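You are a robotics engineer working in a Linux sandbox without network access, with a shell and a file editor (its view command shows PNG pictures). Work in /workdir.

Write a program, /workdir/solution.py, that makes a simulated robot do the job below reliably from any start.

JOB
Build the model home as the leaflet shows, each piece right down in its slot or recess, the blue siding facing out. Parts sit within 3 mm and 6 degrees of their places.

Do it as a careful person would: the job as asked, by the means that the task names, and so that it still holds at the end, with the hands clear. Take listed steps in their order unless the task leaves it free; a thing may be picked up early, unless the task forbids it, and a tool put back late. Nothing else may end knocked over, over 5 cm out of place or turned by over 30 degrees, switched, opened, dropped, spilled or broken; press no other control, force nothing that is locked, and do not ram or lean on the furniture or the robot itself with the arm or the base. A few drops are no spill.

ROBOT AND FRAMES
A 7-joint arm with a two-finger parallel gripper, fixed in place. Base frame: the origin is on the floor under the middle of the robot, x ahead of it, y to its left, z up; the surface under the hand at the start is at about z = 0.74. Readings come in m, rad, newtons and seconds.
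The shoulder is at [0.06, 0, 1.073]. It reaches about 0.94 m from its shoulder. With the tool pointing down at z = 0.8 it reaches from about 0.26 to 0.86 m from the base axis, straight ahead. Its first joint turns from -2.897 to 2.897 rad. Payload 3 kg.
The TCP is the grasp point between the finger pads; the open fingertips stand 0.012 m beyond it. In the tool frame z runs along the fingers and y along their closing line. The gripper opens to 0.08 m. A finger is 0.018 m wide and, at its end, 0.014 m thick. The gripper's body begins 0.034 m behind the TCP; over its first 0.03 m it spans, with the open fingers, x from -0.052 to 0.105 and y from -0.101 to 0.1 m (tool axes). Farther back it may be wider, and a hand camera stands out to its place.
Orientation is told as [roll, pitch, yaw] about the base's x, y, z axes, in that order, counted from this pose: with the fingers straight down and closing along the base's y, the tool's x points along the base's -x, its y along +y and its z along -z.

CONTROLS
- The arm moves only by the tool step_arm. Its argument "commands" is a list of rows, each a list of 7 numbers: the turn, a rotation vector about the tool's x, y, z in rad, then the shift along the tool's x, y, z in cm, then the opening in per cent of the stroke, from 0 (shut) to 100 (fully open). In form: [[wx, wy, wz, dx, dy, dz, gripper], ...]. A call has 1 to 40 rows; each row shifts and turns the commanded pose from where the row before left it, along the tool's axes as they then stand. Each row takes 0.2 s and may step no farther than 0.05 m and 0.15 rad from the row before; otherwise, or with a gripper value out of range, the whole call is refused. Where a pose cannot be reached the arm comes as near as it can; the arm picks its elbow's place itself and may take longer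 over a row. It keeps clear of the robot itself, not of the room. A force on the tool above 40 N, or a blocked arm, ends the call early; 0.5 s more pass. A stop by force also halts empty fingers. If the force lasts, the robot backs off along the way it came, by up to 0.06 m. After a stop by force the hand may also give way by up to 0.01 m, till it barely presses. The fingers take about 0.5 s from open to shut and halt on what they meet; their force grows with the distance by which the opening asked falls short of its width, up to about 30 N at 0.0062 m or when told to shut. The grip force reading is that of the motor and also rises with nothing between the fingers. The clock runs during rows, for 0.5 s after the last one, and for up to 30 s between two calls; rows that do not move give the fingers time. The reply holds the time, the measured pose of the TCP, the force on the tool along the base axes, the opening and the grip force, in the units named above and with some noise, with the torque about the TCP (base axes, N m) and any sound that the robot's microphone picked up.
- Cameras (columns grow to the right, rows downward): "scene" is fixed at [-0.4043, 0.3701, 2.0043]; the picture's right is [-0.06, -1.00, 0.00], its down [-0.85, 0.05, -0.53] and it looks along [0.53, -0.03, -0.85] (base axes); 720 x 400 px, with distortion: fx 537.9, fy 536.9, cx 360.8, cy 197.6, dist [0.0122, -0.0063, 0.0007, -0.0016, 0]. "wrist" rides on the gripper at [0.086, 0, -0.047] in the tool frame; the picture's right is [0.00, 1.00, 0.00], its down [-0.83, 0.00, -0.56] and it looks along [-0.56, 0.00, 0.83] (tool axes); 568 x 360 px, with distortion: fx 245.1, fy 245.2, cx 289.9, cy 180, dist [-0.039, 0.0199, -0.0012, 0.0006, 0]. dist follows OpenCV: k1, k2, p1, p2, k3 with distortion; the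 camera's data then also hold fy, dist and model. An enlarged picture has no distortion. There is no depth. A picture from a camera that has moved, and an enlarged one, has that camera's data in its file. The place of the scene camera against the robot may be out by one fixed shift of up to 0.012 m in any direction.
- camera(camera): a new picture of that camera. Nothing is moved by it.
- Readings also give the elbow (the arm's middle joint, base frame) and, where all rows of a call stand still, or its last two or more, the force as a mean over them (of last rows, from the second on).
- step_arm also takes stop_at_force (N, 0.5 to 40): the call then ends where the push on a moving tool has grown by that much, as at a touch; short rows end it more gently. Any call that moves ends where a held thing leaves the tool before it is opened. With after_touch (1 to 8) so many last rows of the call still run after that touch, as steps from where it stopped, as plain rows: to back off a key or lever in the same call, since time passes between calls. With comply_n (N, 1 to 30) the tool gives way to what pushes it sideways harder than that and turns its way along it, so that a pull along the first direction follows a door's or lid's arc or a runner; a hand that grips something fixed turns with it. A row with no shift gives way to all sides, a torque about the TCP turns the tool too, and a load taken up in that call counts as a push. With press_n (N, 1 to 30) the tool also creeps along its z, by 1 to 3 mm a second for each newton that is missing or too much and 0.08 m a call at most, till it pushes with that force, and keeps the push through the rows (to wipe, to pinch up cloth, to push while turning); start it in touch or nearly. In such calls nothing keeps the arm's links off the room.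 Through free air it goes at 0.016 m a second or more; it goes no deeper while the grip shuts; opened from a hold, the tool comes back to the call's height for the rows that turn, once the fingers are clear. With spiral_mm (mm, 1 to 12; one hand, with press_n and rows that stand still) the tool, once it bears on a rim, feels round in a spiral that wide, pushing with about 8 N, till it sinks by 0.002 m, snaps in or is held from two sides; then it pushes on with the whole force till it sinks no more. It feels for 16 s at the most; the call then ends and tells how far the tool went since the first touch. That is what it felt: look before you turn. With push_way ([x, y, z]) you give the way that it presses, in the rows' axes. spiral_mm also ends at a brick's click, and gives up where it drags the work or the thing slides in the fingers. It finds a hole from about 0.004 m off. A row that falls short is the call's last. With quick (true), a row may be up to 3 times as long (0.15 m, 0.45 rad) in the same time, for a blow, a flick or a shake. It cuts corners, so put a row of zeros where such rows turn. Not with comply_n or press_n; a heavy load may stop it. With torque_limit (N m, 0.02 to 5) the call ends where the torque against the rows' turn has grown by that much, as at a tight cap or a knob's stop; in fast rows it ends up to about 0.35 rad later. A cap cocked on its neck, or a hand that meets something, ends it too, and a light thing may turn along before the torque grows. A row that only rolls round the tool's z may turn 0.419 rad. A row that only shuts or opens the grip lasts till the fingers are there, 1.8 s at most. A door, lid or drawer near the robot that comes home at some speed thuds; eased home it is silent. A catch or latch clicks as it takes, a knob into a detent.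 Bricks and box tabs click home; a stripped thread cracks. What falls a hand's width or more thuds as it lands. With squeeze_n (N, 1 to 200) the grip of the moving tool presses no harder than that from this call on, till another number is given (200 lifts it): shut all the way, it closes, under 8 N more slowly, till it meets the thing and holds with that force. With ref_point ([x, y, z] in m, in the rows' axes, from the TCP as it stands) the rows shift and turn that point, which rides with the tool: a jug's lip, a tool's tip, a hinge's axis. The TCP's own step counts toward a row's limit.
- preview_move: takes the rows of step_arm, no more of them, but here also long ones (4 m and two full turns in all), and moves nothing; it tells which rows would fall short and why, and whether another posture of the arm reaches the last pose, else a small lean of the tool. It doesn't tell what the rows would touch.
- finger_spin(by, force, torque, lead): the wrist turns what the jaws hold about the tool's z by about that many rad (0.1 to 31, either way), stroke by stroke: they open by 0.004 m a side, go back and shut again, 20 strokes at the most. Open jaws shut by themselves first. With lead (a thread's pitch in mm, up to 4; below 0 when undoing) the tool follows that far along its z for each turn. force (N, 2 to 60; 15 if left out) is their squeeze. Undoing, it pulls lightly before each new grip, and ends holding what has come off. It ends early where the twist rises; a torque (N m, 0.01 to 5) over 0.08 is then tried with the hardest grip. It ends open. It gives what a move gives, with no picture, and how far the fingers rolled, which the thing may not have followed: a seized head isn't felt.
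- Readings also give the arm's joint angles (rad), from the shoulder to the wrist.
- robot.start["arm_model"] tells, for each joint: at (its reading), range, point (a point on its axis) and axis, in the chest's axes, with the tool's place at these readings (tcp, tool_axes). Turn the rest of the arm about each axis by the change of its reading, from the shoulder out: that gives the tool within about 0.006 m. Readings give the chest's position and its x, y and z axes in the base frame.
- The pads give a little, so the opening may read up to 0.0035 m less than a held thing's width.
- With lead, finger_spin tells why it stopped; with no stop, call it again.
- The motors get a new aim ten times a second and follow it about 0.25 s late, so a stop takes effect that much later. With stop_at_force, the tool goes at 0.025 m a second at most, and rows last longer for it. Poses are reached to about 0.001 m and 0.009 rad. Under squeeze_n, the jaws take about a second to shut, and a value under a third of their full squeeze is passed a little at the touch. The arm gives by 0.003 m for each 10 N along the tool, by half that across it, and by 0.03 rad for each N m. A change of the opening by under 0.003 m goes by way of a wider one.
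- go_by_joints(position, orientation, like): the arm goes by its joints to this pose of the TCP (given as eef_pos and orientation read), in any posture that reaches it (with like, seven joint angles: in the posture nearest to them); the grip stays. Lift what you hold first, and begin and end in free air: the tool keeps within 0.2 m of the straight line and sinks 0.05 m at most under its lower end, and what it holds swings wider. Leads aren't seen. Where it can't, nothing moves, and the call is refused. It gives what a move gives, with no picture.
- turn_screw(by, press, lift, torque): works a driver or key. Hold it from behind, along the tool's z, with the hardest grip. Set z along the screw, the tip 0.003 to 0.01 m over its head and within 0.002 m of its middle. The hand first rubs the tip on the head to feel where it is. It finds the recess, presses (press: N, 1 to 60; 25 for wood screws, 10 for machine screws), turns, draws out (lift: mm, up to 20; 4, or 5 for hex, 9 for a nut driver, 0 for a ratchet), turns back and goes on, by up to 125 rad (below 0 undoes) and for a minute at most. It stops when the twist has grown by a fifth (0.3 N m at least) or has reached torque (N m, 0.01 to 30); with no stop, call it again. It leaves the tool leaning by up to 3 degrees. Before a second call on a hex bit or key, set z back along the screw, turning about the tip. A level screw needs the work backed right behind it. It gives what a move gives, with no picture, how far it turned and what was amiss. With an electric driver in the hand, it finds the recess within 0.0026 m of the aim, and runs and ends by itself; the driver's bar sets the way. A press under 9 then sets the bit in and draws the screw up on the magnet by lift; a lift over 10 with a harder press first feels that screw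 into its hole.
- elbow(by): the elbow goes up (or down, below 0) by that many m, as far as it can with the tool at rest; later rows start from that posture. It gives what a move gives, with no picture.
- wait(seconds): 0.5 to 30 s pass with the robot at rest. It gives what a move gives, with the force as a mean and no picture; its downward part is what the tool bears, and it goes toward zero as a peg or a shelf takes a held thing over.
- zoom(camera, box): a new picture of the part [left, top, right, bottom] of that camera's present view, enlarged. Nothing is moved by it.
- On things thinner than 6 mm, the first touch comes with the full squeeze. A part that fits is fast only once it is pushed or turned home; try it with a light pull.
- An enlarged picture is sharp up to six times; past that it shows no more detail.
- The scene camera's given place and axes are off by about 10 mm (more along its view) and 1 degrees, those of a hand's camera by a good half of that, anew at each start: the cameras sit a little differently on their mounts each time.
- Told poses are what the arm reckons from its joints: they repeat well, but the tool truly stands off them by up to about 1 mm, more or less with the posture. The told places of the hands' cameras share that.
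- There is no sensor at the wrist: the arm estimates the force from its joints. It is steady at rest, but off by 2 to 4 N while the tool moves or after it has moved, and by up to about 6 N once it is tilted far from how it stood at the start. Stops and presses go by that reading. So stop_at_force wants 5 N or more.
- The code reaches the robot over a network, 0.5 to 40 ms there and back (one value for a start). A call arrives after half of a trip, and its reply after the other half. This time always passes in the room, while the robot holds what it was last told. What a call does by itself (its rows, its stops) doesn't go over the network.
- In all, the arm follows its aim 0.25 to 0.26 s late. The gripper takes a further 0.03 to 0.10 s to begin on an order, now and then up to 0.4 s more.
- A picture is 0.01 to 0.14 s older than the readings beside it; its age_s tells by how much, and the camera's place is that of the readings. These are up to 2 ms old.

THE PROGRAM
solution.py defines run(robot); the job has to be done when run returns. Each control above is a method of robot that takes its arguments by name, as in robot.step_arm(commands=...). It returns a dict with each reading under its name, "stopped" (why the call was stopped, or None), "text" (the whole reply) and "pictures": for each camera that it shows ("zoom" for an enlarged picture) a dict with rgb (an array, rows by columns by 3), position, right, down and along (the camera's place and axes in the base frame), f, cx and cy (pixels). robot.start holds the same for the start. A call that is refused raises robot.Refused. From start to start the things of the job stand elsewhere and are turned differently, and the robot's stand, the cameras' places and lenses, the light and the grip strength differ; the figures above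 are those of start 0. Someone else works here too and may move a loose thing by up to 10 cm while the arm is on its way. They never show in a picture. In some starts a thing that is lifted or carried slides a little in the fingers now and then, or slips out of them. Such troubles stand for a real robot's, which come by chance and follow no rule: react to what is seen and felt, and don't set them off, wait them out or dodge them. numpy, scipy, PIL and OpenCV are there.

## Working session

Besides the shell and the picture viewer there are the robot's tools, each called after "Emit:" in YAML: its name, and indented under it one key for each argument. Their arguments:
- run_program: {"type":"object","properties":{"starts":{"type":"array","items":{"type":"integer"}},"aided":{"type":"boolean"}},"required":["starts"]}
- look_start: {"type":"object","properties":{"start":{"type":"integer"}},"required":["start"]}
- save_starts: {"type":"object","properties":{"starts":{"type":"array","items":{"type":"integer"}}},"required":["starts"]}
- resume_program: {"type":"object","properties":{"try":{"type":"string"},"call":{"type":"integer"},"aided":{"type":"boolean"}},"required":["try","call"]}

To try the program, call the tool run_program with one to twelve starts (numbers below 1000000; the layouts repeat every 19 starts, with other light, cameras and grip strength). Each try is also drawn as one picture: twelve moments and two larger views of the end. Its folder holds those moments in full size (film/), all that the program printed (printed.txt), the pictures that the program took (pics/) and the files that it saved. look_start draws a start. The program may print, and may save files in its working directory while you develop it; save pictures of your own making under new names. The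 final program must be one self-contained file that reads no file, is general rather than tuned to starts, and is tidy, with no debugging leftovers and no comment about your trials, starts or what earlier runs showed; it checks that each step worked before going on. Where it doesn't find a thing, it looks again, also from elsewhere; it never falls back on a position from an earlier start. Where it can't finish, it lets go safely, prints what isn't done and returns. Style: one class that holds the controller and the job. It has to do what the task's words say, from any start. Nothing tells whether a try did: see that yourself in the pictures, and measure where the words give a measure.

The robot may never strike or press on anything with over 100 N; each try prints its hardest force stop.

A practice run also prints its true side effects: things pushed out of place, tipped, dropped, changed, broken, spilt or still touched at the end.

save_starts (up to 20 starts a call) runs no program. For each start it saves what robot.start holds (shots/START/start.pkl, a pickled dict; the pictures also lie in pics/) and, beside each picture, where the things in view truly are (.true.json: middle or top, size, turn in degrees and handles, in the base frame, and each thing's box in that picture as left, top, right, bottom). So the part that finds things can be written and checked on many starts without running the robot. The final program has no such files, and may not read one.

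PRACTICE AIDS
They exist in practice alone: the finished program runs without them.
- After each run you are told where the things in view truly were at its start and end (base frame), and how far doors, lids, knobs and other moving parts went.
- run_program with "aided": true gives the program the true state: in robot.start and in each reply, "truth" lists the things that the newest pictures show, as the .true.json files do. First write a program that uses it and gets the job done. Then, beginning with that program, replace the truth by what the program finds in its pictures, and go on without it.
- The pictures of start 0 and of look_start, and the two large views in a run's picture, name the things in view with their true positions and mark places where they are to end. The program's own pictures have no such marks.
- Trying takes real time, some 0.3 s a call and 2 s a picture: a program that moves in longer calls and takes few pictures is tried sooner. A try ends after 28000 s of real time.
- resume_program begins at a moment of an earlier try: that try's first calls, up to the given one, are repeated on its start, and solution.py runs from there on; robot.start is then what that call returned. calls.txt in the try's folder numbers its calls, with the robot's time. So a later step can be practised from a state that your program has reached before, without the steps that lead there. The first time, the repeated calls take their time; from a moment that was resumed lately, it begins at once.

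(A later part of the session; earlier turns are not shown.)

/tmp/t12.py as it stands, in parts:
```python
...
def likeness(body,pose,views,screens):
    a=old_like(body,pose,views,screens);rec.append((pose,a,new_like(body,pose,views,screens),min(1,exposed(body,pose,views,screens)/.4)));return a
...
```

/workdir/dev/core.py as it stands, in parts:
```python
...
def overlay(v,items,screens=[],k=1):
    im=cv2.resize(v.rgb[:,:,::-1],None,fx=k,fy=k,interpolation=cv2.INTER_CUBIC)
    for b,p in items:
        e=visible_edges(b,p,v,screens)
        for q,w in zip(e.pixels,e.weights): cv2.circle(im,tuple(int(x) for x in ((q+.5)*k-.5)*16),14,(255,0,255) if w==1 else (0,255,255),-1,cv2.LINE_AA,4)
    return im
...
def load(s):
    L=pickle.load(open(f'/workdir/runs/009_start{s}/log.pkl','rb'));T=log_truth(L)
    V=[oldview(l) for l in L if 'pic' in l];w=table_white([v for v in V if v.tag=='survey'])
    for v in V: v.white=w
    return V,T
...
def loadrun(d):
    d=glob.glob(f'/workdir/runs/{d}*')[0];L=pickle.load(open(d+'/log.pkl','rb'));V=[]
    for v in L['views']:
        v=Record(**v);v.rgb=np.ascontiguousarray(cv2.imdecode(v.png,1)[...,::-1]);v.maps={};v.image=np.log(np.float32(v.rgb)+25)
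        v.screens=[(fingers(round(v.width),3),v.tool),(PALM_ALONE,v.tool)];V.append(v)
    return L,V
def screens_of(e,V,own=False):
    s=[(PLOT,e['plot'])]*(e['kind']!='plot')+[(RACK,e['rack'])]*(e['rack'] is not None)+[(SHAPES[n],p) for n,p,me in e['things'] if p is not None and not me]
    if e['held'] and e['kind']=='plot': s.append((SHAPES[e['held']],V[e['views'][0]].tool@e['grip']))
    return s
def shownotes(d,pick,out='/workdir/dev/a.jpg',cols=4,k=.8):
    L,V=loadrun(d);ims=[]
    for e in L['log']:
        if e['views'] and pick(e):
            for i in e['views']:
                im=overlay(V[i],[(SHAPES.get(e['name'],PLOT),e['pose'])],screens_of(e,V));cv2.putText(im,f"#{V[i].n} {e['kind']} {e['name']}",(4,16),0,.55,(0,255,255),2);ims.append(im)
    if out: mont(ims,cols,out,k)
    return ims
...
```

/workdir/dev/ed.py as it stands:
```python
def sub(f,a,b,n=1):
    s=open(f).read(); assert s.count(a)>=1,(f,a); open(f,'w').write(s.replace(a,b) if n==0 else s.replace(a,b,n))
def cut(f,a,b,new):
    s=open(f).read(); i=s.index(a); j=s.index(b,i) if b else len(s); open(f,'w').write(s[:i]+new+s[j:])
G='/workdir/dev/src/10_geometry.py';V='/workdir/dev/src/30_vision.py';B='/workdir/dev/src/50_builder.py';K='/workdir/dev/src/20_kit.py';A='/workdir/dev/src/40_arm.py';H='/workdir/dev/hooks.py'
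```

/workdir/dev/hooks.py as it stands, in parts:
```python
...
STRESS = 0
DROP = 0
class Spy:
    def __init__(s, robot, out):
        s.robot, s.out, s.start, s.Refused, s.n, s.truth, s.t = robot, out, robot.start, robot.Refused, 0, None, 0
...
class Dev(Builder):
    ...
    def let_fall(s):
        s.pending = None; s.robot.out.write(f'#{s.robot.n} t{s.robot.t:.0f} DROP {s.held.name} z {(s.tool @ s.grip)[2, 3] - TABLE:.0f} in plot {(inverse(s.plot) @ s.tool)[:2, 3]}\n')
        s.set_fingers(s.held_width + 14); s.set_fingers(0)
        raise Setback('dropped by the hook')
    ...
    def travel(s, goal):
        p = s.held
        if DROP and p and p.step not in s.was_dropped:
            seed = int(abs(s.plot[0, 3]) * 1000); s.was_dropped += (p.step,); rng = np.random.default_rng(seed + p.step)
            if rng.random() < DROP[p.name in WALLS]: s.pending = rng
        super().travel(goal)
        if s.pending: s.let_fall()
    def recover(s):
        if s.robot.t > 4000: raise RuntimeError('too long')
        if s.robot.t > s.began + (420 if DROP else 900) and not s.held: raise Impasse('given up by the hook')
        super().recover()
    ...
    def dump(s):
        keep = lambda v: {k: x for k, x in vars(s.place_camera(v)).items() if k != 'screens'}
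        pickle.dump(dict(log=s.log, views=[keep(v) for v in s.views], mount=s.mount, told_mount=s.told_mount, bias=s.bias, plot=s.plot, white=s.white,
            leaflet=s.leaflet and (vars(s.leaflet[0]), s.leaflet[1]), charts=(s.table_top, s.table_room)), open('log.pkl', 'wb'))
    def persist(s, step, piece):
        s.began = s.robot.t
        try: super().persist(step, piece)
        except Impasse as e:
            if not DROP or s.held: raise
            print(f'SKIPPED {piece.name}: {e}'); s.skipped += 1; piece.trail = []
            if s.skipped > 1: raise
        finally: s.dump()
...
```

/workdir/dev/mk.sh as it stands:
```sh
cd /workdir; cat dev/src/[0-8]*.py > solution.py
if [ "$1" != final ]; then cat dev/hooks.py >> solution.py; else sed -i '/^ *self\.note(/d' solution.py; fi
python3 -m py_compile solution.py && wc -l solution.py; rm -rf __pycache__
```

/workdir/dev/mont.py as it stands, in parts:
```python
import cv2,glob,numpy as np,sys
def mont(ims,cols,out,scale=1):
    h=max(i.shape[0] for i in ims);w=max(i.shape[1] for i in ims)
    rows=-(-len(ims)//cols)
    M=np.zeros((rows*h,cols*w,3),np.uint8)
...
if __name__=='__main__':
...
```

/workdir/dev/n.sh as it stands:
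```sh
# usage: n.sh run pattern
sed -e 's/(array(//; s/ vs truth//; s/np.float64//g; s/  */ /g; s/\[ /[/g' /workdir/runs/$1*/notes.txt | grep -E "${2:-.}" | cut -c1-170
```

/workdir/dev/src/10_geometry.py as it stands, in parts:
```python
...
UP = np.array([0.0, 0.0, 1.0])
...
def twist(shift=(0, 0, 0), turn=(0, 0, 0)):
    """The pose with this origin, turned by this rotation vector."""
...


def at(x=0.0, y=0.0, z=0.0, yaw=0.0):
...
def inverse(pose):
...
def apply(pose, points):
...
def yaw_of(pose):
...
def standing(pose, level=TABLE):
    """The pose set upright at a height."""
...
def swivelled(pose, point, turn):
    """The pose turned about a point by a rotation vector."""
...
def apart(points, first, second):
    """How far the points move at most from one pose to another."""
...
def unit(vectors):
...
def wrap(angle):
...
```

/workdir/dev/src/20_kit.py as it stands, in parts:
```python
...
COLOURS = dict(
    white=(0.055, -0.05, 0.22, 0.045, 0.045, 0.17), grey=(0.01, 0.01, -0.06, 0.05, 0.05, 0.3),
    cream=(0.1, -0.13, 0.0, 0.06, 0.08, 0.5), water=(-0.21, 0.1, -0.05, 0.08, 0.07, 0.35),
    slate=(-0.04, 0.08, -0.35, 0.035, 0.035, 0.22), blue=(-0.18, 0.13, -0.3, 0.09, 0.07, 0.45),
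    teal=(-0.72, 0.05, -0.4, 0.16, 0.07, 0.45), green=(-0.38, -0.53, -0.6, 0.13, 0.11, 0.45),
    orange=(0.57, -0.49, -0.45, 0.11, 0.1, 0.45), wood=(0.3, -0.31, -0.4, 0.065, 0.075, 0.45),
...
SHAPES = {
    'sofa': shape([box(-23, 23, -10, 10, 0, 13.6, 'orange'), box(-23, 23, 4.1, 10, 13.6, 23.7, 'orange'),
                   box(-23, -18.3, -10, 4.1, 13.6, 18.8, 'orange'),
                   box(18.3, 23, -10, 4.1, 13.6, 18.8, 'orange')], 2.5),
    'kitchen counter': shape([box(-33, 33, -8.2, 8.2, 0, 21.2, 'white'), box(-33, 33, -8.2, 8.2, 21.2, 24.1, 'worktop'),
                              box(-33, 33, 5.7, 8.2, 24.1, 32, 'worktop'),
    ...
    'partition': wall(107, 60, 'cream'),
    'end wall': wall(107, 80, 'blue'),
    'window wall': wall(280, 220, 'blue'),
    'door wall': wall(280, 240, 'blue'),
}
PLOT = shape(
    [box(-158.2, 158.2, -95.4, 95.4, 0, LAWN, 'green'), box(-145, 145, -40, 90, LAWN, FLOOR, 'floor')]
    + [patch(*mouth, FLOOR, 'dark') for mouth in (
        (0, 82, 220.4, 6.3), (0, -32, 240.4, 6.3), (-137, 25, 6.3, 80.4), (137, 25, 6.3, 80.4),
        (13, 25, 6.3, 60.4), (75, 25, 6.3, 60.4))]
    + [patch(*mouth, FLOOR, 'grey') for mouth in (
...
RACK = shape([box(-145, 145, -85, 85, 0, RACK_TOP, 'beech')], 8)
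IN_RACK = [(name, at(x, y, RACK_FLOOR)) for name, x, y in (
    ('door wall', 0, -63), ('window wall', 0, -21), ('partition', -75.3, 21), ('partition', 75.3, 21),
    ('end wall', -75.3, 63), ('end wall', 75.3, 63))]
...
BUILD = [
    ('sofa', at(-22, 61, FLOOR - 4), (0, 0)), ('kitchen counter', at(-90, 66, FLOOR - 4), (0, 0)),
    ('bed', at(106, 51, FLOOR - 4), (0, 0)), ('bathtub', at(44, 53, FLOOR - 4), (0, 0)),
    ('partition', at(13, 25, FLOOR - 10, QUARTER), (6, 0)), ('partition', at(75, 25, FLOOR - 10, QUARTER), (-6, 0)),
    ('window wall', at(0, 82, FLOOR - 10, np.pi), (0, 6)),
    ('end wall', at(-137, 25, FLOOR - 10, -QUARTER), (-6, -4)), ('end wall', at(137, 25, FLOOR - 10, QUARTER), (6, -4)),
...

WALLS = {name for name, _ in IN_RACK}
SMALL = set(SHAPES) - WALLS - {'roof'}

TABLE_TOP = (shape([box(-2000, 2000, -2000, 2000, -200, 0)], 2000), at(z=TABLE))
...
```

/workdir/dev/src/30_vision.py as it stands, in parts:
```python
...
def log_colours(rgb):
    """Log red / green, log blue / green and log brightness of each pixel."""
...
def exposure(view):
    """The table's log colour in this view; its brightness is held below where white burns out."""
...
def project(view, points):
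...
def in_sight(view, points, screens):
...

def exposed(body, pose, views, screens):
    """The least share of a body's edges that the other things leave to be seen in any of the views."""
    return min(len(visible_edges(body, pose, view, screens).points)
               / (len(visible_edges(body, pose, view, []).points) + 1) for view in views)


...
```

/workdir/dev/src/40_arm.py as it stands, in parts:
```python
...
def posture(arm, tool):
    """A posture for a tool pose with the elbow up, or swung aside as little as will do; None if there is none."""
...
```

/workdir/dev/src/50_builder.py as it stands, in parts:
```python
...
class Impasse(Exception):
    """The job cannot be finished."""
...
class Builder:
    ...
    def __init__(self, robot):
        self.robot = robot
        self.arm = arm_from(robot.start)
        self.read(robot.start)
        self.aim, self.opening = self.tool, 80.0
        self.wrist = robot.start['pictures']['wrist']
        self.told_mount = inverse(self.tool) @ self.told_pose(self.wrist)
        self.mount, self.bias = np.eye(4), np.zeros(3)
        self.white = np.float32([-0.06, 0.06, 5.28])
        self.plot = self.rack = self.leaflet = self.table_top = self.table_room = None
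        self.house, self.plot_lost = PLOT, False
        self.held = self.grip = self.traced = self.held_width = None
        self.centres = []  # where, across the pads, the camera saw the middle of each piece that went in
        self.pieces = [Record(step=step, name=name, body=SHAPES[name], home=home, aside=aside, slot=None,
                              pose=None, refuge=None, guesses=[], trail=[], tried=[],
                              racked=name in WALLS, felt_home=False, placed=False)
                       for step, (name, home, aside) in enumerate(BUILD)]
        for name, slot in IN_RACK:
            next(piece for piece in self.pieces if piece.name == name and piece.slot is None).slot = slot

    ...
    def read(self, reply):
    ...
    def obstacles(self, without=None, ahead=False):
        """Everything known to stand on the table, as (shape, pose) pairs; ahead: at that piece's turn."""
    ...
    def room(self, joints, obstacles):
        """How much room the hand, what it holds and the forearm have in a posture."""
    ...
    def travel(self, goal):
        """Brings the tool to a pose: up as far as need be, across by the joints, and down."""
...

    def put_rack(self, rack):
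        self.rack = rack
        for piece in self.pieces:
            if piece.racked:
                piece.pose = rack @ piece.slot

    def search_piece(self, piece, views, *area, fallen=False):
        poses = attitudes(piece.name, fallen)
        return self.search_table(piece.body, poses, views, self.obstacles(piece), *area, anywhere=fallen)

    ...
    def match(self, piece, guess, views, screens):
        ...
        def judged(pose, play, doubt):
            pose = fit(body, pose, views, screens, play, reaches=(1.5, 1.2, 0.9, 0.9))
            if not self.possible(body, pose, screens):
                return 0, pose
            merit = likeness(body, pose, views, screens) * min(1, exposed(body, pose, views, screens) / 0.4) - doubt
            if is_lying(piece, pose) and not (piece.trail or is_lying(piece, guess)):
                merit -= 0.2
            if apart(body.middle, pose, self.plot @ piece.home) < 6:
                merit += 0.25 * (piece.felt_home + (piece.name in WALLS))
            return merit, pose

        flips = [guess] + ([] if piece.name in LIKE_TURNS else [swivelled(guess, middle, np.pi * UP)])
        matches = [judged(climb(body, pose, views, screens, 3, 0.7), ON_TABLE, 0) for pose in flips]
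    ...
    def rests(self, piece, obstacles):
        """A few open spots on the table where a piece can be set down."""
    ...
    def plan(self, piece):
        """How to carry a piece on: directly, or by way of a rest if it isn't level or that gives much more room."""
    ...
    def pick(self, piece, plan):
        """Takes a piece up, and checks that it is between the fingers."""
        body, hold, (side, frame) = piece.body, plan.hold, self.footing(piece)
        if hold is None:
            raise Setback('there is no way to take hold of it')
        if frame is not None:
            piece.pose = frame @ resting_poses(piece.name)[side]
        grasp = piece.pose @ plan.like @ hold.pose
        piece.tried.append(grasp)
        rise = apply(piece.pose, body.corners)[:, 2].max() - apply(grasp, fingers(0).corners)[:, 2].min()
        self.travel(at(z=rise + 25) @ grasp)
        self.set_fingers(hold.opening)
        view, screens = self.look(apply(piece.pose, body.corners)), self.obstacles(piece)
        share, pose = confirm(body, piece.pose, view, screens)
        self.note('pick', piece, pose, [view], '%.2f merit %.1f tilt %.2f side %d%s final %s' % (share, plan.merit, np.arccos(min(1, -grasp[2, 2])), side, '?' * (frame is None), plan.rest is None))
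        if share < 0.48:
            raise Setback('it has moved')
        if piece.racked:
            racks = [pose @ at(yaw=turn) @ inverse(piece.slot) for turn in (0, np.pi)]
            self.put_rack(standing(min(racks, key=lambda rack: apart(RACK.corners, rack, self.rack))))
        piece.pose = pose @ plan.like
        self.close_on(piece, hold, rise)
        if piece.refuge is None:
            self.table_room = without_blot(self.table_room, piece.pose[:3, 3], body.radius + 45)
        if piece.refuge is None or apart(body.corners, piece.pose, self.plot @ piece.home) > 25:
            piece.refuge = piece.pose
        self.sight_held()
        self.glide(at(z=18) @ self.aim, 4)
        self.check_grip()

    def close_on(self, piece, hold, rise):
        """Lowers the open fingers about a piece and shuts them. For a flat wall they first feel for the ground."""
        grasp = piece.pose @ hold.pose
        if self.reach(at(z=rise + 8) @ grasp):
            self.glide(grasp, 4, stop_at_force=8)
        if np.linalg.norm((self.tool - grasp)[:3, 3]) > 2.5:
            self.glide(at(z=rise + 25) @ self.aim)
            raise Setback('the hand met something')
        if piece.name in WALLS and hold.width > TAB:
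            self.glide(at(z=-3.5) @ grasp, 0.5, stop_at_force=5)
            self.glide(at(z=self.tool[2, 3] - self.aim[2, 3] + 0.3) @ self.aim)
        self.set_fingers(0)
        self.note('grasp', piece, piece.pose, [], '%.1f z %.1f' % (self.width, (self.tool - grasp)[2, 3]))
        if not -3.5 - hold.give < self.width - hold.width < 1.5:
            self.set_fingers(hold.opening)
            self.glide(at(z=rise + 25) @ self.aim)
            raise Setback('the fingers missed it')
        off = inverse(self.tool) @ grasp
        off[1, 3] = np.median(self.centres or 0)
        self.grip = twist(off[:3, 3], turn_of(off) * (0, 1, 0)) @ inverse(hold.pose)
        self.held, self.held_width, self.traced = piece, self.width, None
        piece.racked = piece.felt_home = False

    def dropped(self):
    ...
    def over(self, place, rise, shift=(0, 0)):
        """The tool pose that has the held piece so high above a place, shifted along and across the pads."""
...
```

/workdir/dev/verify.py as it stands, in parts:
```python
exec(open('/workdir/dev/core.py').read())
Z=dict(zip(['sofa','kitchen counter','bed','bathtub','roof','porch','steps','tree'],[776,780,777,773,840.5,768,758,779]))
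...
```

```bash
cd /workdir; cat > /tmp/t14.py <<'E'
exec(open('/workdir/dev/core.py').read())
out=[]
runs=[os.path.basename(d) for d in sorted(glob.glob('/workdir/runs/02[013]_*'))][int(sys.argv[1])::2]
for d in runs:
    L,V=loadrun(d)
    for e in L['log']:
        if e['kind']!='examine' or not e['truth'] or e['name'] not in ('sofa','kitchen counter','bed','steps','end wall','door wall','window wall'): continue
        b=SHAPES[e['name']];mid=apply(e['pose'],b.middle)
        T=[t for t in e['truth'] if t['name']=='model '+e['name'] and t['tilt']<3 and np.linalg.norm(1000*np.array(t['centre'])-mid)<6]
        if not T or e['pose'][2,2]<.98: continue
        dy=abs(wrap(yaw_of(e['pose'])-np.radians(T[0]['yaw'])))
        if .3<dy<2.8: continue
        wrong=dy>1;true=swivelled(e['pose'],mid,np.pi*UP*wrong);m=[float(x) for x in e['info'].split()]
        feats=[]
        if e['name'] in WALLS:
            sc=screens_of(e,V)
            for i in e['views']:
                v=V[i];skin,nr=apply(true,b.skin),b.normal@true[:3,:3].T;w=(unit(v.camera[:3,3]-skin)*nr).sum(1)
                sh=(w>.1)&(abs(b.normal[:,1])>.9)&(b.skin_colour>=0);sh[sh]=in_sight(v,skin[sh],[(b,true)]+sc)
                if sh.sum():
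                    u,vv=project(v,skin[sh]).astype(int).T;tone=log_colours(cv2.GaussianBlur(v.rgb,(0,0),.8))[vv,u]-exposure(v)
                    feats.append((b.skin_colour[sh][0]==list(COLOURS).index('blue'),w[sh].sum()/len(b.skin),np.median(tone[:,1]-tone[:,0]),np.median(tone[:,2])))
        out.append((d,e['n'],e['name'],wrong,abs(m[0]-m[1]),apart(b.middle,e['pose'],e['plot']@BUILD[e['step']][1])<8,feats))
pickle.dump(out,open(f'/tmp/flip{sys.argv[1]}.pkl','wb'))
E
export OMP_NUM_THREADS=1; (python3 /tmp/t14.py 0 &  python3 /tmp/t14.py 1; wait); cat > /tmp/t15.py <<'E'
import pickle,numpy as np
np.set_printoptions(precision=2,suppress=True,linewidth=200)
D=pickle.load(open('/tmp/flip0.pkl','rb'))+pickle.load(open('/tmp/flip1.pkl','rb'))
for name in sorted({r[2] for r in D}):
    for home in(False,True):
        R=[r for r in D if r[2]==name and r[5]==home];m=np.array([r[4]*(-1 if r[3] else 1) for r in R])
        print(name,'home' if home else 'away',len(R),'wrong',sum(r[3] for r in R),np.percentile(m,[0,5,25,50]))
F=np.array([f for r in D for f in r[6]],float)
for blue in(1,0):
    for lo,hi in((0,.02),(.02,.06),(.06,1)):
        S=F[(F[:,0]==blue)&(F[:,1]>=lo)&(F[:,1]<hi)]
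        if len(S): print('blue' if blue else 'cream',lo,hi,len(S),np.percentile(S[:,2],[0,2,10,50,90,98,100]))
print('least best weight',np.percentile([max([f[1] for f in r[6]] or [0]) for r in D if 'wall' in r[2]],[0,2,10,50])*100)
E
python3 /tmp/t15.py
```

```text
bed away 31 wrong 0 [0.29 0.34 0.76 0.84]
bed home 27 wrong 0 [0.28 0.47 0.66 0.69]
door wall away 25 wrong 0 [0.13 0.14 0.15 0.16]
door wall home 25 wrong 0 [0.07 0.12 0.21 0.39]
end wall away 55 wrong 0 [0.01 0.15 0.17 0.19]
end wall home 52 wrong 1 [-0.16  0.15  0.17  0.24]
kitchen counter away 33 wrong 0 [0.09 0.19 0.27 0.47]
kitchen counter home 27 wrong 0 [0.47 0.49 0.56 0.59]
sofa away 30 wrong 0 [0.01 0.12 0.27 0.42]
sofa home 27 wrong 0 [0.04 0.2  0.44 0.48]
steps away 47 wrong 0 [0.05 0.13 0.31 0.34]
steps home 25 wrong 0 [0.03 0.07 0.27 0.43]
window wall away 27 wrong 0 [0.11 0.13 0.15 0.15]
window wall home 25 wrong 0 [0.08 0.1  0.19 0.29]
blue 0.06 1 138 [0.24 0.26 0.29 0.42 0.52 0.55 0.63]
cream 0.06 1 72 [-0.49 -0.47 -0.41 -0.29 -0.19 -0.14 -0.13]
least best weight [ 8.83 11.21 11.59 13.3 ]
```

```bash
cd /workdir; python3 - <<'E'
exec(open('/workdir/dev/ed.py').read())
sub(V,'''def exposed(body''','''def right_way_round(body, pose, views, screens):
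    """A wall's pose, turned round if need be so that its siding is on the face that the views show to be blue."""
    skin, against = apply(pose, body.skin), 0
    for view in views:
        shown = (unit(view.camera[:3, 3] - skin) @ pose[:3, 1] * body.normal[:, 1] > 0.1) & (body.skin_colour >= 0)
        shown[shown] = in_sight(view, skin[shown], [(body, pose)] + screens)
        u, v = project(view, skin[shown]).astype(int).T
        red, blue, _ = (log_colours(view.rgb[v, u]) - view.white).T
        against += np.sign(blue - red - 0.06) @ body.normal[shown, 1]
    return pose @ at(yaw=np.pi * (against > 0))


def exposed(body''')
sub(K,'''WALLS = {name for name, _ in IN_RACK}
''','''WALLS = {name for name, _ in IN_RACK}
SIDED = WALLS - {'partition'}
''')
sub(B,'''                return 0, pose
            merit = likeness(''','''                return 0, pose
            if piece.name in SIDED:
                pose = right_way_round(body, pose, views, screens)
            merit = likeness(''')
sub(B,'''                merit += 0.25 * (piece.felt_home + (piece.name in WALLS))
''','''                merit += 0.25 * (piece.felt_home + (piece.name in WALLS))
            elif piece.racked and self.rack_proven and apart(body.middle, pose, piece.pose) < 6:
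                merit += 0.2
''')
sub(B,'''    def put_rack(self, rack):
        self.rack = rack
''','''    def put_rack(self, rack, proven=False):
        """Notes where the rack and the walls in it are; proven if a wall was seen in its slot from close by."""
        self.rack, self.rack_proven = rack, proven
''')
sub(B,'''            self.put_rack(standing(min(racks, key=lambda rack: apart(RACK.corners, rack, self.rack))))''','''            self.put_rack(standing(min(racks, key=lambda rack: apart(RACK.corners, rack, self.rack))), proven=True)''')
sub(B,'''        self.house, self.plot_lost = PLOT, False
''','''        self.house, self.plot_lost, self.rack_proven = PLOT, False, False
''')
sub(B,'if share < 0.48:','if share < 0.4:')
sub(H,'''        p = s.held
        if DROP and''','''        p = s.held
        if FLAT and p and p.step in FLAT and p.step not in s.was_dropped:
            s.was_dropped += (p.step,); obstacles = s.obstacles(p)
            for spot, yaw in itertools.product(s.rests(p, obstacles), np.arange(12) * np.pi / 6):
                there = s.over(at(*spot, yaw) @ twist(turn=(0.5, 0, 0)), 45); joints = posture(s.arm, there)
                if joints is not None and s.room(joints, obstacles + [TABLE_TOP]) > 20:
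                    super().travel(there); s.let_fall()
        if DROP and''')
sub(H,'DROP = 0\n','DROP = 0\nFLAT = ()\n')
E
cat > /tmp/t16.py <<'E'
exec(open('/workdir/dev/core.py').read())
n=bad=0
for d in [os.path.basename(d) for d in sorted(glob.glob('/workdir/runs/02[13]_*'))]:
    L,V=loadrun(d)
    for e in L['log']:
        if e['kind']!='examine' or not e['truth'] or e['name'] not in SIDED: continue
        b=SHAPES[e['name']];mid=apply(e['pose'],b.middle)
        T=[t for t in e['truth'] if t['name']=='model '+e['name'] and t['tilt']<3 and np.linalg.norm(1000*np.array(t['centre'])-mid)<6]
        for f in (0,np.pi) if T else ():
            p=right_way_round(b,e['pose']@at(yaw=f),[V[i] for i in e['views']],screens_of(e,V));n+=1
            bad+=abs(wrap(yaw_of(p)-np.radians(T[0]['yaw'])))>.3
print(n,bad)
E
export OMP_NUM_THREADS=1; python3 /tmp/t16.py; grep -n "flips" dev/src/50_builder.py
```

```text
264 0
407:        flips = [guess] + ([] if piece.name in LIKE_TURNS else [swivelled(guess, middle, np.pi * UP)])
408:        matches = [judged(climb(body, pose, views, screens, 3, 0.7), ON_TABLE, 0) for pose in flips]
```

```bash
cd /workdir; python3 - <<'E'
exec(open('/workdir/dev/ed.py').read())
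sub(B,'''        if piece.racked:
            racks = [pose @ at(yaw=turn) @ inverse(piece.slot) for turn in (0, np.pi)]
            self.put_rack(standing(min(racks, key=lambda rack: apart(RACK.corners, rack, self.rack))), proven=True)
        piece.pose = pose @ plan.like
        self.close_on(piece, hold, rise)
''','''        piece.pose = pose @ plan.like
        self.close_on(piece, hold, rise)
        if piece.racked:
            piece.racked, racks = False, [pose @ at(yaw=turn) @ inverse(piece.slot) for turn in (0, np.pi)]
            self.put_rack(standing(min(racks, key=lambda rack: apart(RACK.corners, rack, self.rack))), proven=True)
''')
sub(B,'''        self.held, self.held_width, self.traced = piece, self.width, None
        piece.racked = piece.felt_home = False
''','''        self.held, self.held_width, self.traced, piece.felt_home = piece, self.width, None, False
''')
sub(B,'proven if a wall was seen in its slot from close by.','proven if a wall has just been gripped in its slot.')
sub(B,'''            elif piece.racked and self.rack_proven and apart(body.middle, pose, piece.pose) < 6:''','''            elif piece.racked and self.rack_proven and not piece.tried and apart(body.middle, pose, piece.pose) < 6:''')
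sub(H,'FLAT = ()','FLAT = (4, 6, 7)')
sub(H,"(420 if DROP else 900)","(420 if DROP or FLAT else 900)")
sub(H,"if not DROP or s.held: raise","if not (DROP or FLAT) or s.held: raise")
sub(H,"if s.skipped > 1: raise","if s.skipped > 2: raise")
sub(H,'''        s.began = s.robot.t
''','''        s.began = s.robot.t
        if FLAT and step == s.install and piece.step > max(FLAT): raise Impasse('enough for the hook')
''')
E
sh dev/mk.sh
```

```text
2072 solution.py
```

Emit:
run_program:
  starts: [174,175,176,177]
  aided: true

```text
start 174: the program ran to its end; ended at 1270 s after 600 calls; force stops 0; side effects: none; picture: runs/024_start174/film.png
truly, at the start (base frame, m): model plot middle [0.451, 0.337, 0.754], turned -44.0 degrees; model door wall middle [0.3, 0.512, 0.78], turned 38.0 degrees; model window wall middle [0.274, 0.545, 0.78], turned 38.0 degrees; model end wall middle [0.163, 0.566, 0.78], turned 38.0 degrees; model end wall middle [0.282, 0.658, 0.78], turned 38.0 degrees; model partition middle [0.189, 0.533, 0.78], turned 38.0 degrees; model partition middle [0.308, 0.624, 0.78], turned 38.0 degrees; model kitchen counter middle [0.706, 0.009, 0.756], turned 143.0 degrees; model sofa middle [0.597, -0.031, 0.752], turned -90.0 degrees; model bathtub middle [0.26, 0.29, 0.749], turned -98.0 degrees; model bed middle [0.674, -0.165, 0.753], turned 39.0 degrees; model porch middle [0.589, 0.416, 0.758], turned -15.0 degrees; model steps middle [0.451, 0.127, 0.748], turned -107.0 degrees; model tree middle [0.772, -0.019, 0.769], turned -122.0 degrees; model tree middle [0.511, 0.008, 0.769], turned -20.0 degrees; model roof middle [0.755, 0.187, 0.763], turned -89.0 degrees
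truly, at the end (base frame, m): model plot middle [0.452, 0.333, 0.754], turned -44.0 degrees; model door wall middle [0.3, 0.512, 0.78], turned 38.0 degrees; model window wall middle [0.51, 0.392, 0.791], turned 136.0 degrees; model end wall middle [0.16, 0.564, 0.798], turned -44.0 degrees; model end wall middle [0.282, 0.658, 0.78], turned 38.0 degrees; model partition middle [0.479, 0.342, 0.791], turned 46.0 degrees; model partition middle [0.523, 0.298, 0.791], turned 46.0 degrees; model kitchen counter middle [0.434, 0.443, 0.78], turned -44.0 degrees; model sofa middle [0.479, 0.392, 0.776], turned -44.0 degrees; model bathtub middle [0.521, 0.34, 0.773], turned -44.0 degrees; model bed middle [0.564, 0.295, 0.777], turned -45.0 degrees; model porch middle [0.621, 0.026, 0.758], turned -87.0 degrees; model steps middle [0.451, 0.127, 0.748], turned -107.0 degrees; model tree middle [0.772, -0.019, 0.769], turned -122.0 degrees; model tree middle [0.511, 0.008, 0.769], turned -20.0 degrees; model roof middle [0.755, 0.187, 0.763], turned -89.0 degrees
partition: the arm was stopped on its way (the held thing left the tool; the commanded pose is now the measured one)
SKIPPED end wall: given up by the hook
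Not in place: end wall, end wall, door wall, roof, porch, steps, tree, tree

start 175: the program ran to its end; ended at 1450 s after 839 calls; force stops 0; side effects: none; picture: runs/024_start175/film.png
truly, at the start (base frame, m): model plot middle [0.395, 0.424, 0.754], turned 145.0 degrees; model door wall middle [0.181, 0.529, 0.78], turned 40.0 degrees; model window wall middle [0.155, 0.561, 0.78], turned 40.0 degrees; model end wall middle [0.043, 0.578, 0.78], turned 40.0 degrees; model end wall middle [0.158, 0.673, 0.78], turned 40.0 degrees; model partition middle [0.07, 0.545, 0.78], turned 40.0 degrees; model partition middle [0.185, 0.641, 0.78], turned 40.0 degrees; model kitchen counter middle [0.516, 0.196, 0.756], turned 61.0 degrees; model sofa middle [0.542, 0.092, 0.752], turned 149.0 degrees; model bathtub middle [0.606, -0.049, 0.749], turned -85.0 degrees; model bed middle [0.462, 0.129, 0.753], turned 92.0 degrees; model porch middle [0.625, 0.079, 0.758], turned -134.0 degrees; model steps middle [0.568, 0.16, 0.748], turned -109.0 degrees; model tree middle [0.594, 0.013, 0.769], turned -74.0 degrees; model roof middle [0.677, 0.208, 0.763], turned -42.0 degrees; countertop sample middle [0.739, -0.025, 0.748], turned -51.0 degrees
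truly, at the end (base frame, m): model plot middle [0.396, 0.427, 0.754], turned 145.0 degrees; model door wall middle [0.181, 0.529, 0.78], turned 40.0 degrees; model window wall middle [0.312, 0.324, 0.743], turned -34.0 degrees; model end wall middle [0.82, 0.017, 0.743], turned -1.0 degrees; model end wall middle [0.158, 0.673, 0.78], turned 40.0 degrees; model partition middle [0.371, 0.414, 0.791], turned -124.0 degrees; model partition middle [0.32, 0.449, 0.791], turned 55.0 degrees; model kitchen counter middle [0.434, 0.324, 0.781], turned 145.0 degrees; model sofa middle [0.379, 0.364, 0.776], turned 145.0 degrees; model bathtub middle [0.33, 0.408, 0.773], turned -35.0 degrees; model bed middle [0.28, 0.445, 0.777], turned 145.0 degrees; model porch middle [0.625, 0.079, 0.758], turned -134.0 degrees; model steps middle [0.568, 0.16, 0.748], turned -109.0 degrees; model tree middle [0.295, 0.268, 0.769], turned -29.0 degrees; model tree middle [0.594, 0.013, 0.769], turned -74.0 degrees; model roof middle [0.677, 0.208, 0.763], turned -42.0 degrees
partition: it does not go into its place
end wall: it does not go into its place
end wall: there is no way to take hold of it
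SKIPPED end wall: given up by the hook
Not in place: end wall, end wall, door wall, roof, porch, steps, tree, tree

start 176: the program ran to its end; ended at 761 s after 451 calls; force stops 0; side effects: none; picture: runs/024_start176/film.png
truly, at the start (base frame, m): model plot middle [0.41, 0.528, 0.754], turned -141.0 degrees; model door wall middle [0.223, 0.646, 0.78], turned 32.0 degrees; model window wall middle [0.201, 0.682, 0.78], turned 32.0 degrees; model end wall middle [0.092, 0.713, 0.78], turned 32.0 degrees; model end wall middle [0.219, 0.793, 0.78], turned 32.0 degrees; model partition middle [0.115, 0.677, 0.78], turned 32.0 degrees; model partition middle [0.242, 0.757, 0.78], turned 32.0 degrees; model kitchen counter middle [0.555, 0.383, 0.756], turned 29.0 degrees; model sofa middle [0.464, 0.265, 0.752], turned 43.0 degrees; model bathtub middle [0.591, 0.156, 0.749], turned 64.0 degrees; model bed middle [0.522, 0.308, 0.753], turned -145.0 degrees; model porch middle [0.723, 0.498, 0.758], turned -78.0 degrees; model steps middle [0.458, 0.344, 0.748], turned 161.0 degrees; model tree middle [0.644, 0.251, 0.769], turned 57.0 degrees; model tree middle [0.644, 0.484, 0.769], turned -163.0 degrees; model roof middle [0.775, 0.329, 0.763], turned -24.0 degrees
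truly, at the end (base frame, m): model plot middle [0.41, 0.525, 0.754], turned -142.0 degrees; model door wall middle [0.223, 0.646, 0.78], turned 32.0 degrees; model window wall middle [0.461, 0.46, 0.791], turned 38.0 degrees; model end wall middle [0.534, 0.59, 0.791], turned 128.0 degrees; model end wall middle [0.219, 0.793, 0.78], turned 32.0 degrees; model partition middle [0.415, 0.498, 0.791], turned 128.0 degrees; model partition middle [0.367, 0.459, 0.791], turned -52.0 degrees; model kitchen counter middle [0.522, 0.53, 0.78], turned -141.0 degrees; model sofa middle [0.465, 0.491, 0.776], turned -142.0 degrees; model bathtub middle [0.409, 0.456, 0.773], turned 38.0 degrees; model bed middle [0.359, 0.419, 0.777], turned -141.0 degrees; model steps middle [0.458, 0.344, 0.748], turned 161.0 degrees; model roof middle [0.775, 0.329, 0.763], turned -24.0 degrees; model leaflet middle [0.597, 0.78, 0.873], turned -52.0 degrees; wall holder middle [0.189, 0.699, 0.748], turned -58.0 degrees
Not in place: end wall, door wall, roof, porch, steps, tree, tree

start 177: the program ran to its end; ended at 973 s after 544 calls; force stops 0; side effects: none; picture: runs/024_start177/film.png
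truly, at the start (base frame, m): model plot middle [0.443, 0.475, 0.754], turned -45.0 degrees; model door wall middle [0.279, 0.625, 0.78], turned 49.0 degrees; model window wall middle [0.247, 0.653, 0.78], turned 49.0 degrees; model end wall middle [0.135, 0.652, 0.78], turned 49.0 degrees; model end wall middle [0.234, 0.765, 0.78], turned 49.0 degrees; model partition middle [0.166, 0.624, 0.78], turned 49.0 degrees; model partition middle [0.266, 0.737, 0.78], turned 49.0 degrees; model kitchen counter middle [0.255, 0.453, 0.756], turned 98.0 degrees; model sofa middle [0.71, 0.203, 0.752], turned -172.0 degrees; model bathtub middle [0.71, 0.395, 0.749], turned 87.0 degrees; model bed middle [0.644, 0.027, 0.753], turned 107.0 degrees; model porch middle [0.416, 0.298, 0.758], turned 145.0 degrees; model steps middle [0.645, 0.251, 0.748], turned -73.0 degrees; model tree middle [0.587, 0.258, 0.769], turned -69.0 degrees; model tree middle [0.449, 0.235, 0.769], turned 141.0 degrees; model roof middle [0.885, 0.252, 0.763], turned -166.0 degrees
truly, at the end (base frame, m): model plot middle [0.442, 0.474, 0.754], turned -44.0 degrees; model door wall middle [0.279, 0.625, 0.78], turned 49.0 degrees; model window wall middle [0.499, 0.533, 0.791], turned 136.0 degrees; model end wall middle [0.643, 0.193, 0.743], turned -1.0 degrees; model end wall middle [0.234, 0.765, 0.78], turned 49.0 degrees; model partition middle [0.469, 0.483, 0.791], turned 45.0 degrees; model partition middle [0.513, 0.44, 0.791], turned 46.0 degrees; model kitchen counter middle [0.423, 0.584, 0.78], turned -44.0 degrees; model sofa middle [0.469, 0.534, 0.776], turned -44.0 degrees; model bathtub middle [0.511, 0.481, 0.773], turned 136.0 degrees; model bed middle [0.553, 0.437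, 0.777], turned -45.0 degrees; model porch middle [0.416, 0.298, 0.758], turned 145.0 degrees; model steps middle [0.645, 0.251, 0.748], turned -73.0 degrees; model tree middle [0.587, 0.258, 0.769], turned -69.0 degrees; model tree middle [0.449, 0.235, 0.769], turned 141.0 degrees; model roof middle [0.885, 0.252, 0.763], turned -166.0 degrees
end wall: it has moved
end wall: there is no way to take hold of it
SKIPPED end wall: the end wall could not be put in its place
Not in place: end wall, end wall, door wall, roof, porch, steps, tree, tree
```

```bash
cd /workdir; cp dev/final_022.py solution.py; for s in 174 175 176 177; do echo "== $s"; sh dev/n.sh 024_start$s '(DROP|>>>|(pick|grasp|inspect) (partition|end wall|window wall))' | sed -e 's/ off .*//; s/ yaw [-0-9.]* / /' | cut -c1-125 | awk '!(seen[substr($0,index($0,$2))]++>0)' | head -26; done
```

```text
== 174
#206 t340 pick partition 1.00 merit 24.6 tilt 0.00 side 0 final True [-0.2 0.9 0. ] tilt 0
#209 t344 grasp partition 5.5 z 0.3
#216 t356 DROP partition z 45 in plot [258.3 -59.1]
#218 >>> partition: dropped by the hook
#230 t411 pick partition 0.89 merit 7.3 tilt 0.20 side 1 final False [0.7 0.9 0.1] tilt 90
#235 t419 grasp partition 65.7 z -1.0
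#258 t457 pick partition 0.90 merit 17.7 tilt 0.92 side 2? final True [-0.5 1.4 0.7] tilt 90
#261 t464 grasp partition 5.7 z -0.0
#265 >>> partition: the arm was stopped on its way (the held thing left the tool; the commanded pose is now the measured one)
#274 t489 pick partition 0.99 merit 25.0 tilt 0.00 side 0? final True [-0.6 0.8 1.5] tilt 0
#277 t493 grasp partition 5.6 z 0.4
#301 t526 inspect partition lift 0.9 shift 0.4 tilt 0.1
#308 t538 pick partition 0.95 merit 24.6 tilt 0.00 side 0 final True [-0.3 0.9 0. ] tilt 0
#311 t542 grasp partition 5.5 z 0.4
#336 t576 inspect partition lift 0.7 shift 0.3 tilt 0.0
#343 t589 pick window wall 0.99 merit 23.0 tilt 0.00 side 0 final True [-0.3 0.9 0. ] tilt 0
#346 t593 grasp window wall 5.7 z -0.1
#373 t636 inspect window wall lift 0.7 shift 0.0 tilt 0.2
#381 t648 pick end wall 0.99 merit 23.7 tilt 0.00 side 0 final True [0.5 0.1 0. ] tilt 0
#384 t653 grasp end wall 5.6 z 0.1
#392 t665 DROP end wall z 45 in plot [257.2 -59.2]
#394 >>> end wall: dropped by the hook
#576 t1230 pick end wall 0.72 merit 16.6 tilt 0.20 side 2 final False [0.4 0.4 0.1] tilt 90
#581 t1237 grasp end wall 65.7 z -1.0
#599 >>> SKIPPED end wall: given up by the hook
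#599 >>> Stopped: enough for the hook
== 175
#174 t271 pick partition 0.99 merit 24.6 tilt 0.00 side 0 final True [0.7 0.6 0. ] tilt 0
#177 t275 grasp partition 5.6 z 0.2
#184 t289 DROP partition z 45 in plot [-569.8 74.9]
#186 >>> partition: dropped by the hook
#199 t349 pick partition 0.85 merit 19.6 tilt 0.20 side 2 final False [0.3 -0.9 0. ] tilt 90
#204 t357 grasp partition 65.7 z -1.6
#252 >>> partition: it does not go into its place
#270 t489 pick partition 0.85 merit 11.5 tilt 0.20 side 2 final False [-0. -1.2 -0. ] tilt 90
#275 t496 grasp partition 65.6 z -1.7
#309 t549 pick partition 0.90 merit 18.1 tilt 1.07 side 1? final True [1.1 -1. 1.1] tilt 90
#312 t555 grasp partition 5.8 z 0.6
#339 t593 inspect partition lift 1.3 shift 0.8 tilt 0.1
#347 t605 pick partition 0.90 merit 24.7 tilt 0.00 side 0 final True [1.1 0.4 0. ] tilt 0
#350 t610 grasp partition 5.6 z 0.5
#374 t643 inspect partition lift 0.6 shift 0.2 tilt 0.1
#382 t657 pick window wall 0.92 merit 23.7 tilt 0.00 side 0 final True [-0. -0.3 0. ] tilt 0
#385 t661 grasp window wall 5.9 z 0.2
#412 t703 inspect window wall lift 0.1 shift 0.5 tilt 0.1
#420 t715 pick end wall 0.99 merit 24.4 tilt 0.00 side 0 final True [0.8 -0.2 0. ] tilt 0
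#423 t719 grasp end wall 5.6 z 0.7
#430 t731 DROP end wall z 45 in plot [-570.9 76. ]
#432 >>> end wall: dropped by the hook
#520 t1012 pick end wall 0.87 merit 9.9 tilt 0.21 side 0? final True [221.3 -334.3 11.9] tilt 0
#523 t1016 grasp end wall 6.4 z -0.1
#575 >>> end wall: it does not go into its place
#595 t1097 pick end wall 0.97 merit 16.2 tilt 0.01 side 0? final True [224.6 -335.3 22.6] tilt 0
== 176
#178 t285 pick partition 0.98 merit 24.6 tilt 0.00 side 0 final True [0. 0.5 0. ] tilt 0
#181 t289 grasp partition 5.5 z 0.1
#188 t301 DROP partition z 45 in plot [105. 511.7]
#190 >>> partition: dropped by the hook
#202 t353 pick partition 0.88 merit 22.7 tilt 0.20 side 1 final False [0.8 0.5 0.2] tilt 90
#207 t360 grasp partition 65.8 z -1.1
#230 t397 pick partition 0.96 merit 17.0 tilt 0.92 side 2? final True [0.4 0.5 1. ] tilt 90
#233 t402 grasp partition 5.7 z 0.3
#260 t442 inspect partition lift 0.3 shift 0.3 tilt 0.1
#268 t455 pick partition 0.96 merit 24.5 tilt 0.00 side 0 final True [-0.2 0.1 0. ] tilt 0
#271 t459 grasp partition 5.5 z 0.1
#296 t496 inspect partition lift 0.2 shift 0.7 tilt 0.1
#303 t507 pick window wall 0.98 merit 23.8 tilt 0.00 side 0 final True [0.3 -0.3 0. ] tilt 0
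#306 t511 grasp window wall 6.0 z 0.2
#333 t550 inspect window wall lift 0.3 shift 0.5 tilt 0.1
#341 t560 pick end wall 0.99 merit 23.9 tilt 0.00 side 0 final True [0.5 -0. 0. ] tilt 0
#344 t564 grasp end wall 5.5 z 0.5
#351 t574 DROP end wall z 45 in plot [105.2 512.5]
#353 >>> end wall: dropped by the hook
#366 t616 pick end wall 0.96 merit 0.2 tilt 0.35 side 1 final False [0.2 0.4 0.1] tilt 90
#371 t623 grasp end wall 65.8 z -0.8
#394 t663 pick end wall 0.97 merit 8.2 tilt 0.79 side 0? final False [1. 1.4 0.8] tilt 90
#397 t669 grasp end wall 5.7 z -0.2
#422 t713 pick end wall 0.99 merit 23.0 tilt 0.00 side 0 final True [0.4 -0.1 0. ] tilt 0
#425 t718 grasp end wall 5.5 z -0.2
#450 t759 inspect end wall lift 0.6 shift 0.6 tilt 0.0
== 177
#189 t301 pick partition 0.99 merit 24.8 tilt 0.00 side 0 final True [-1.1 1.4 0. ] tilt 0
#192 t305 grasp partition 5.5 z 0.1
#199 t316 DROP partition z 45 in plot [456.7 -81.8]
#201 >>> partition: dropped by the hook
#213 t372 pick partition 0.89 merit 8.9 tilt 0.35 side 1 final False [0.3 1. 0.2] tilt 90
#218 t379 grasp partition 65.5 z -0.1
#246 t429 pick partition 0.94 merit -6.3 tilt 0.79 side 2? final False [-1.1 1. 0.6] tilt 90
#249 t435 grasp partition 5.7 z 0.5
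#274 t477 pick partition 1.00 merit 24.8 tilt 0.00 side 0 final True [-0.2 1. 0. ] tilt 0
#277 t482 grasp partition 5.5 z 0.4
#303 t520 inspect partition lift -0.3 shift 1.0 tilt 0.3
#311 t533 pick partition 0.96 merit 24.8 tilt 0.00 side 0 final True [-1.5 0.9 0. ] tilt 0
#314 t537 grasp partition 5.5 z 0.2
#339 t572 inspect partition lift 0.1 shift 0.3 tilt 0.1
#346 t582 pick window wall 0.91 merit 23.1 tilt 0.00 side 0 final True [-0.2 1.2 0. ] tilt 0
#349 t587 grasp window wall 5.9 z -0.2
#376 t630 inspect window wall lift 0.2 shift 0.6 tilt 0.2
#384 t644 pick end wall 0.99 merit 23.6 tilt 0.00 side 0 final True [-0.7 0.9 0. ] tilt 0
#387 t648 grasp end wall 5.5 z 0.4
#394 t659 DROP end wall z 45 in plot [456.6 -80.6]
#396 >>> end wall: dropped by the hook
#409 t707 pick end wall 0.11 merit 1.6 tilt 0.35 side 1 final False [68.7 -34.9 -0. ] tilt 90
#409 >>> end wall: it has moved
#475 >>> end wall: there is no way to take hold of it
#543 >>> SKIPPED end wall: the end wall could not be put in its place
#543 >>> Stopped: enough for the hook
```

```bash
cd /workdir; export OMP_NUM_THREADS=1; cat > /tmp/t17.py <<'E'
exec(open('/workdir/dev/core.py').read())
ims=[]
for d,a,b in (('024_start174',394,576),('024_start175',432,520),('024_start177',396,475)):
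    L,V=loadrun(d);print(d);k=0
    for e in L['log']:
        if a<e['n']<=b and e['kind']=='examine':
            body=SHAPES[e['name']];T=[t for t in e['truth'] if t['name']=='model end wall' and t['tilt']>80]
            off=min([np.linalg.norm(1000*np.array(t['centre'])-apply(e['pose'],body.middle)) for t in T] or [-1])
            print(' #%d %.2f/%.0f'%(e['n'],max(map(float,e['info'].split())),off),end='')
            if (0<=off<25 and k<2) or e['n'] in range(512,520) and '175' in d:
                k+=1
                for i in e['views']:
                    im=overlay(V[i],[(body,e['pose'])]);cv2.putText(im,f"{d[-3:]} #{V[i].n}",(4,16),0,.55,(0,255,255),2);ims.append(im)
    print()
mont(ims[:12],4,'/workdir/dev/a.jpg',.62)
E
python3 /tmp/t17.py
```

```text
024_start174
 #400 1.26/1 #404 1.34/1 #410 1.19/209 #414 1.12/200 #418 1.07/205 #422 1.05/200 #429 1.13/260 #433 1.17/242 #437 1.07/224 #441 1.31/246 #445 1.39/279 #449 1.11/282 #457 1.53/377 #461 1.29/378 #465 0.99/309 #469 1.13/315 #473 1.10/212 #477 1.20/221 #484 1.19/515 #490 1.24/453 #495 0.87/517 #499 1.04/446 #503 1.20/509 #510 1.20/788 #514 1.16/789 #518 0.86/652 #522 1.13/782 #526 1.23/782 #530 0.73/638 #554 1.39/924 #558 1.14/923 #562 1.25/782 #566 1.03/789 #570 1.10/922
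024_start175
 #437 1.18/0 #441 1.35/1 #447 1.35/2 #451 1.37/1 #455 1.27/12 #459 1.30/1 #466 0.76/241 #470 1.36/2 #474 1.40/1 #482 1.02/545 #486 1.33/554 #490 0.75/246 #494 1.04/499 #499 1.15/506 #505 1.37/552 #509 1.15/548 #513 1.53/552 #517 1.41/548
024_start177
 #402 1.60/2 #406 1.63/1 #413 0.28/68 #419 0.77/35 #424 0.75/183 #430 0.51/187 #436 0.72/687 #461 0.84/981 #465 0.23/529 #470 1.01/850 #475 1.64/2
```

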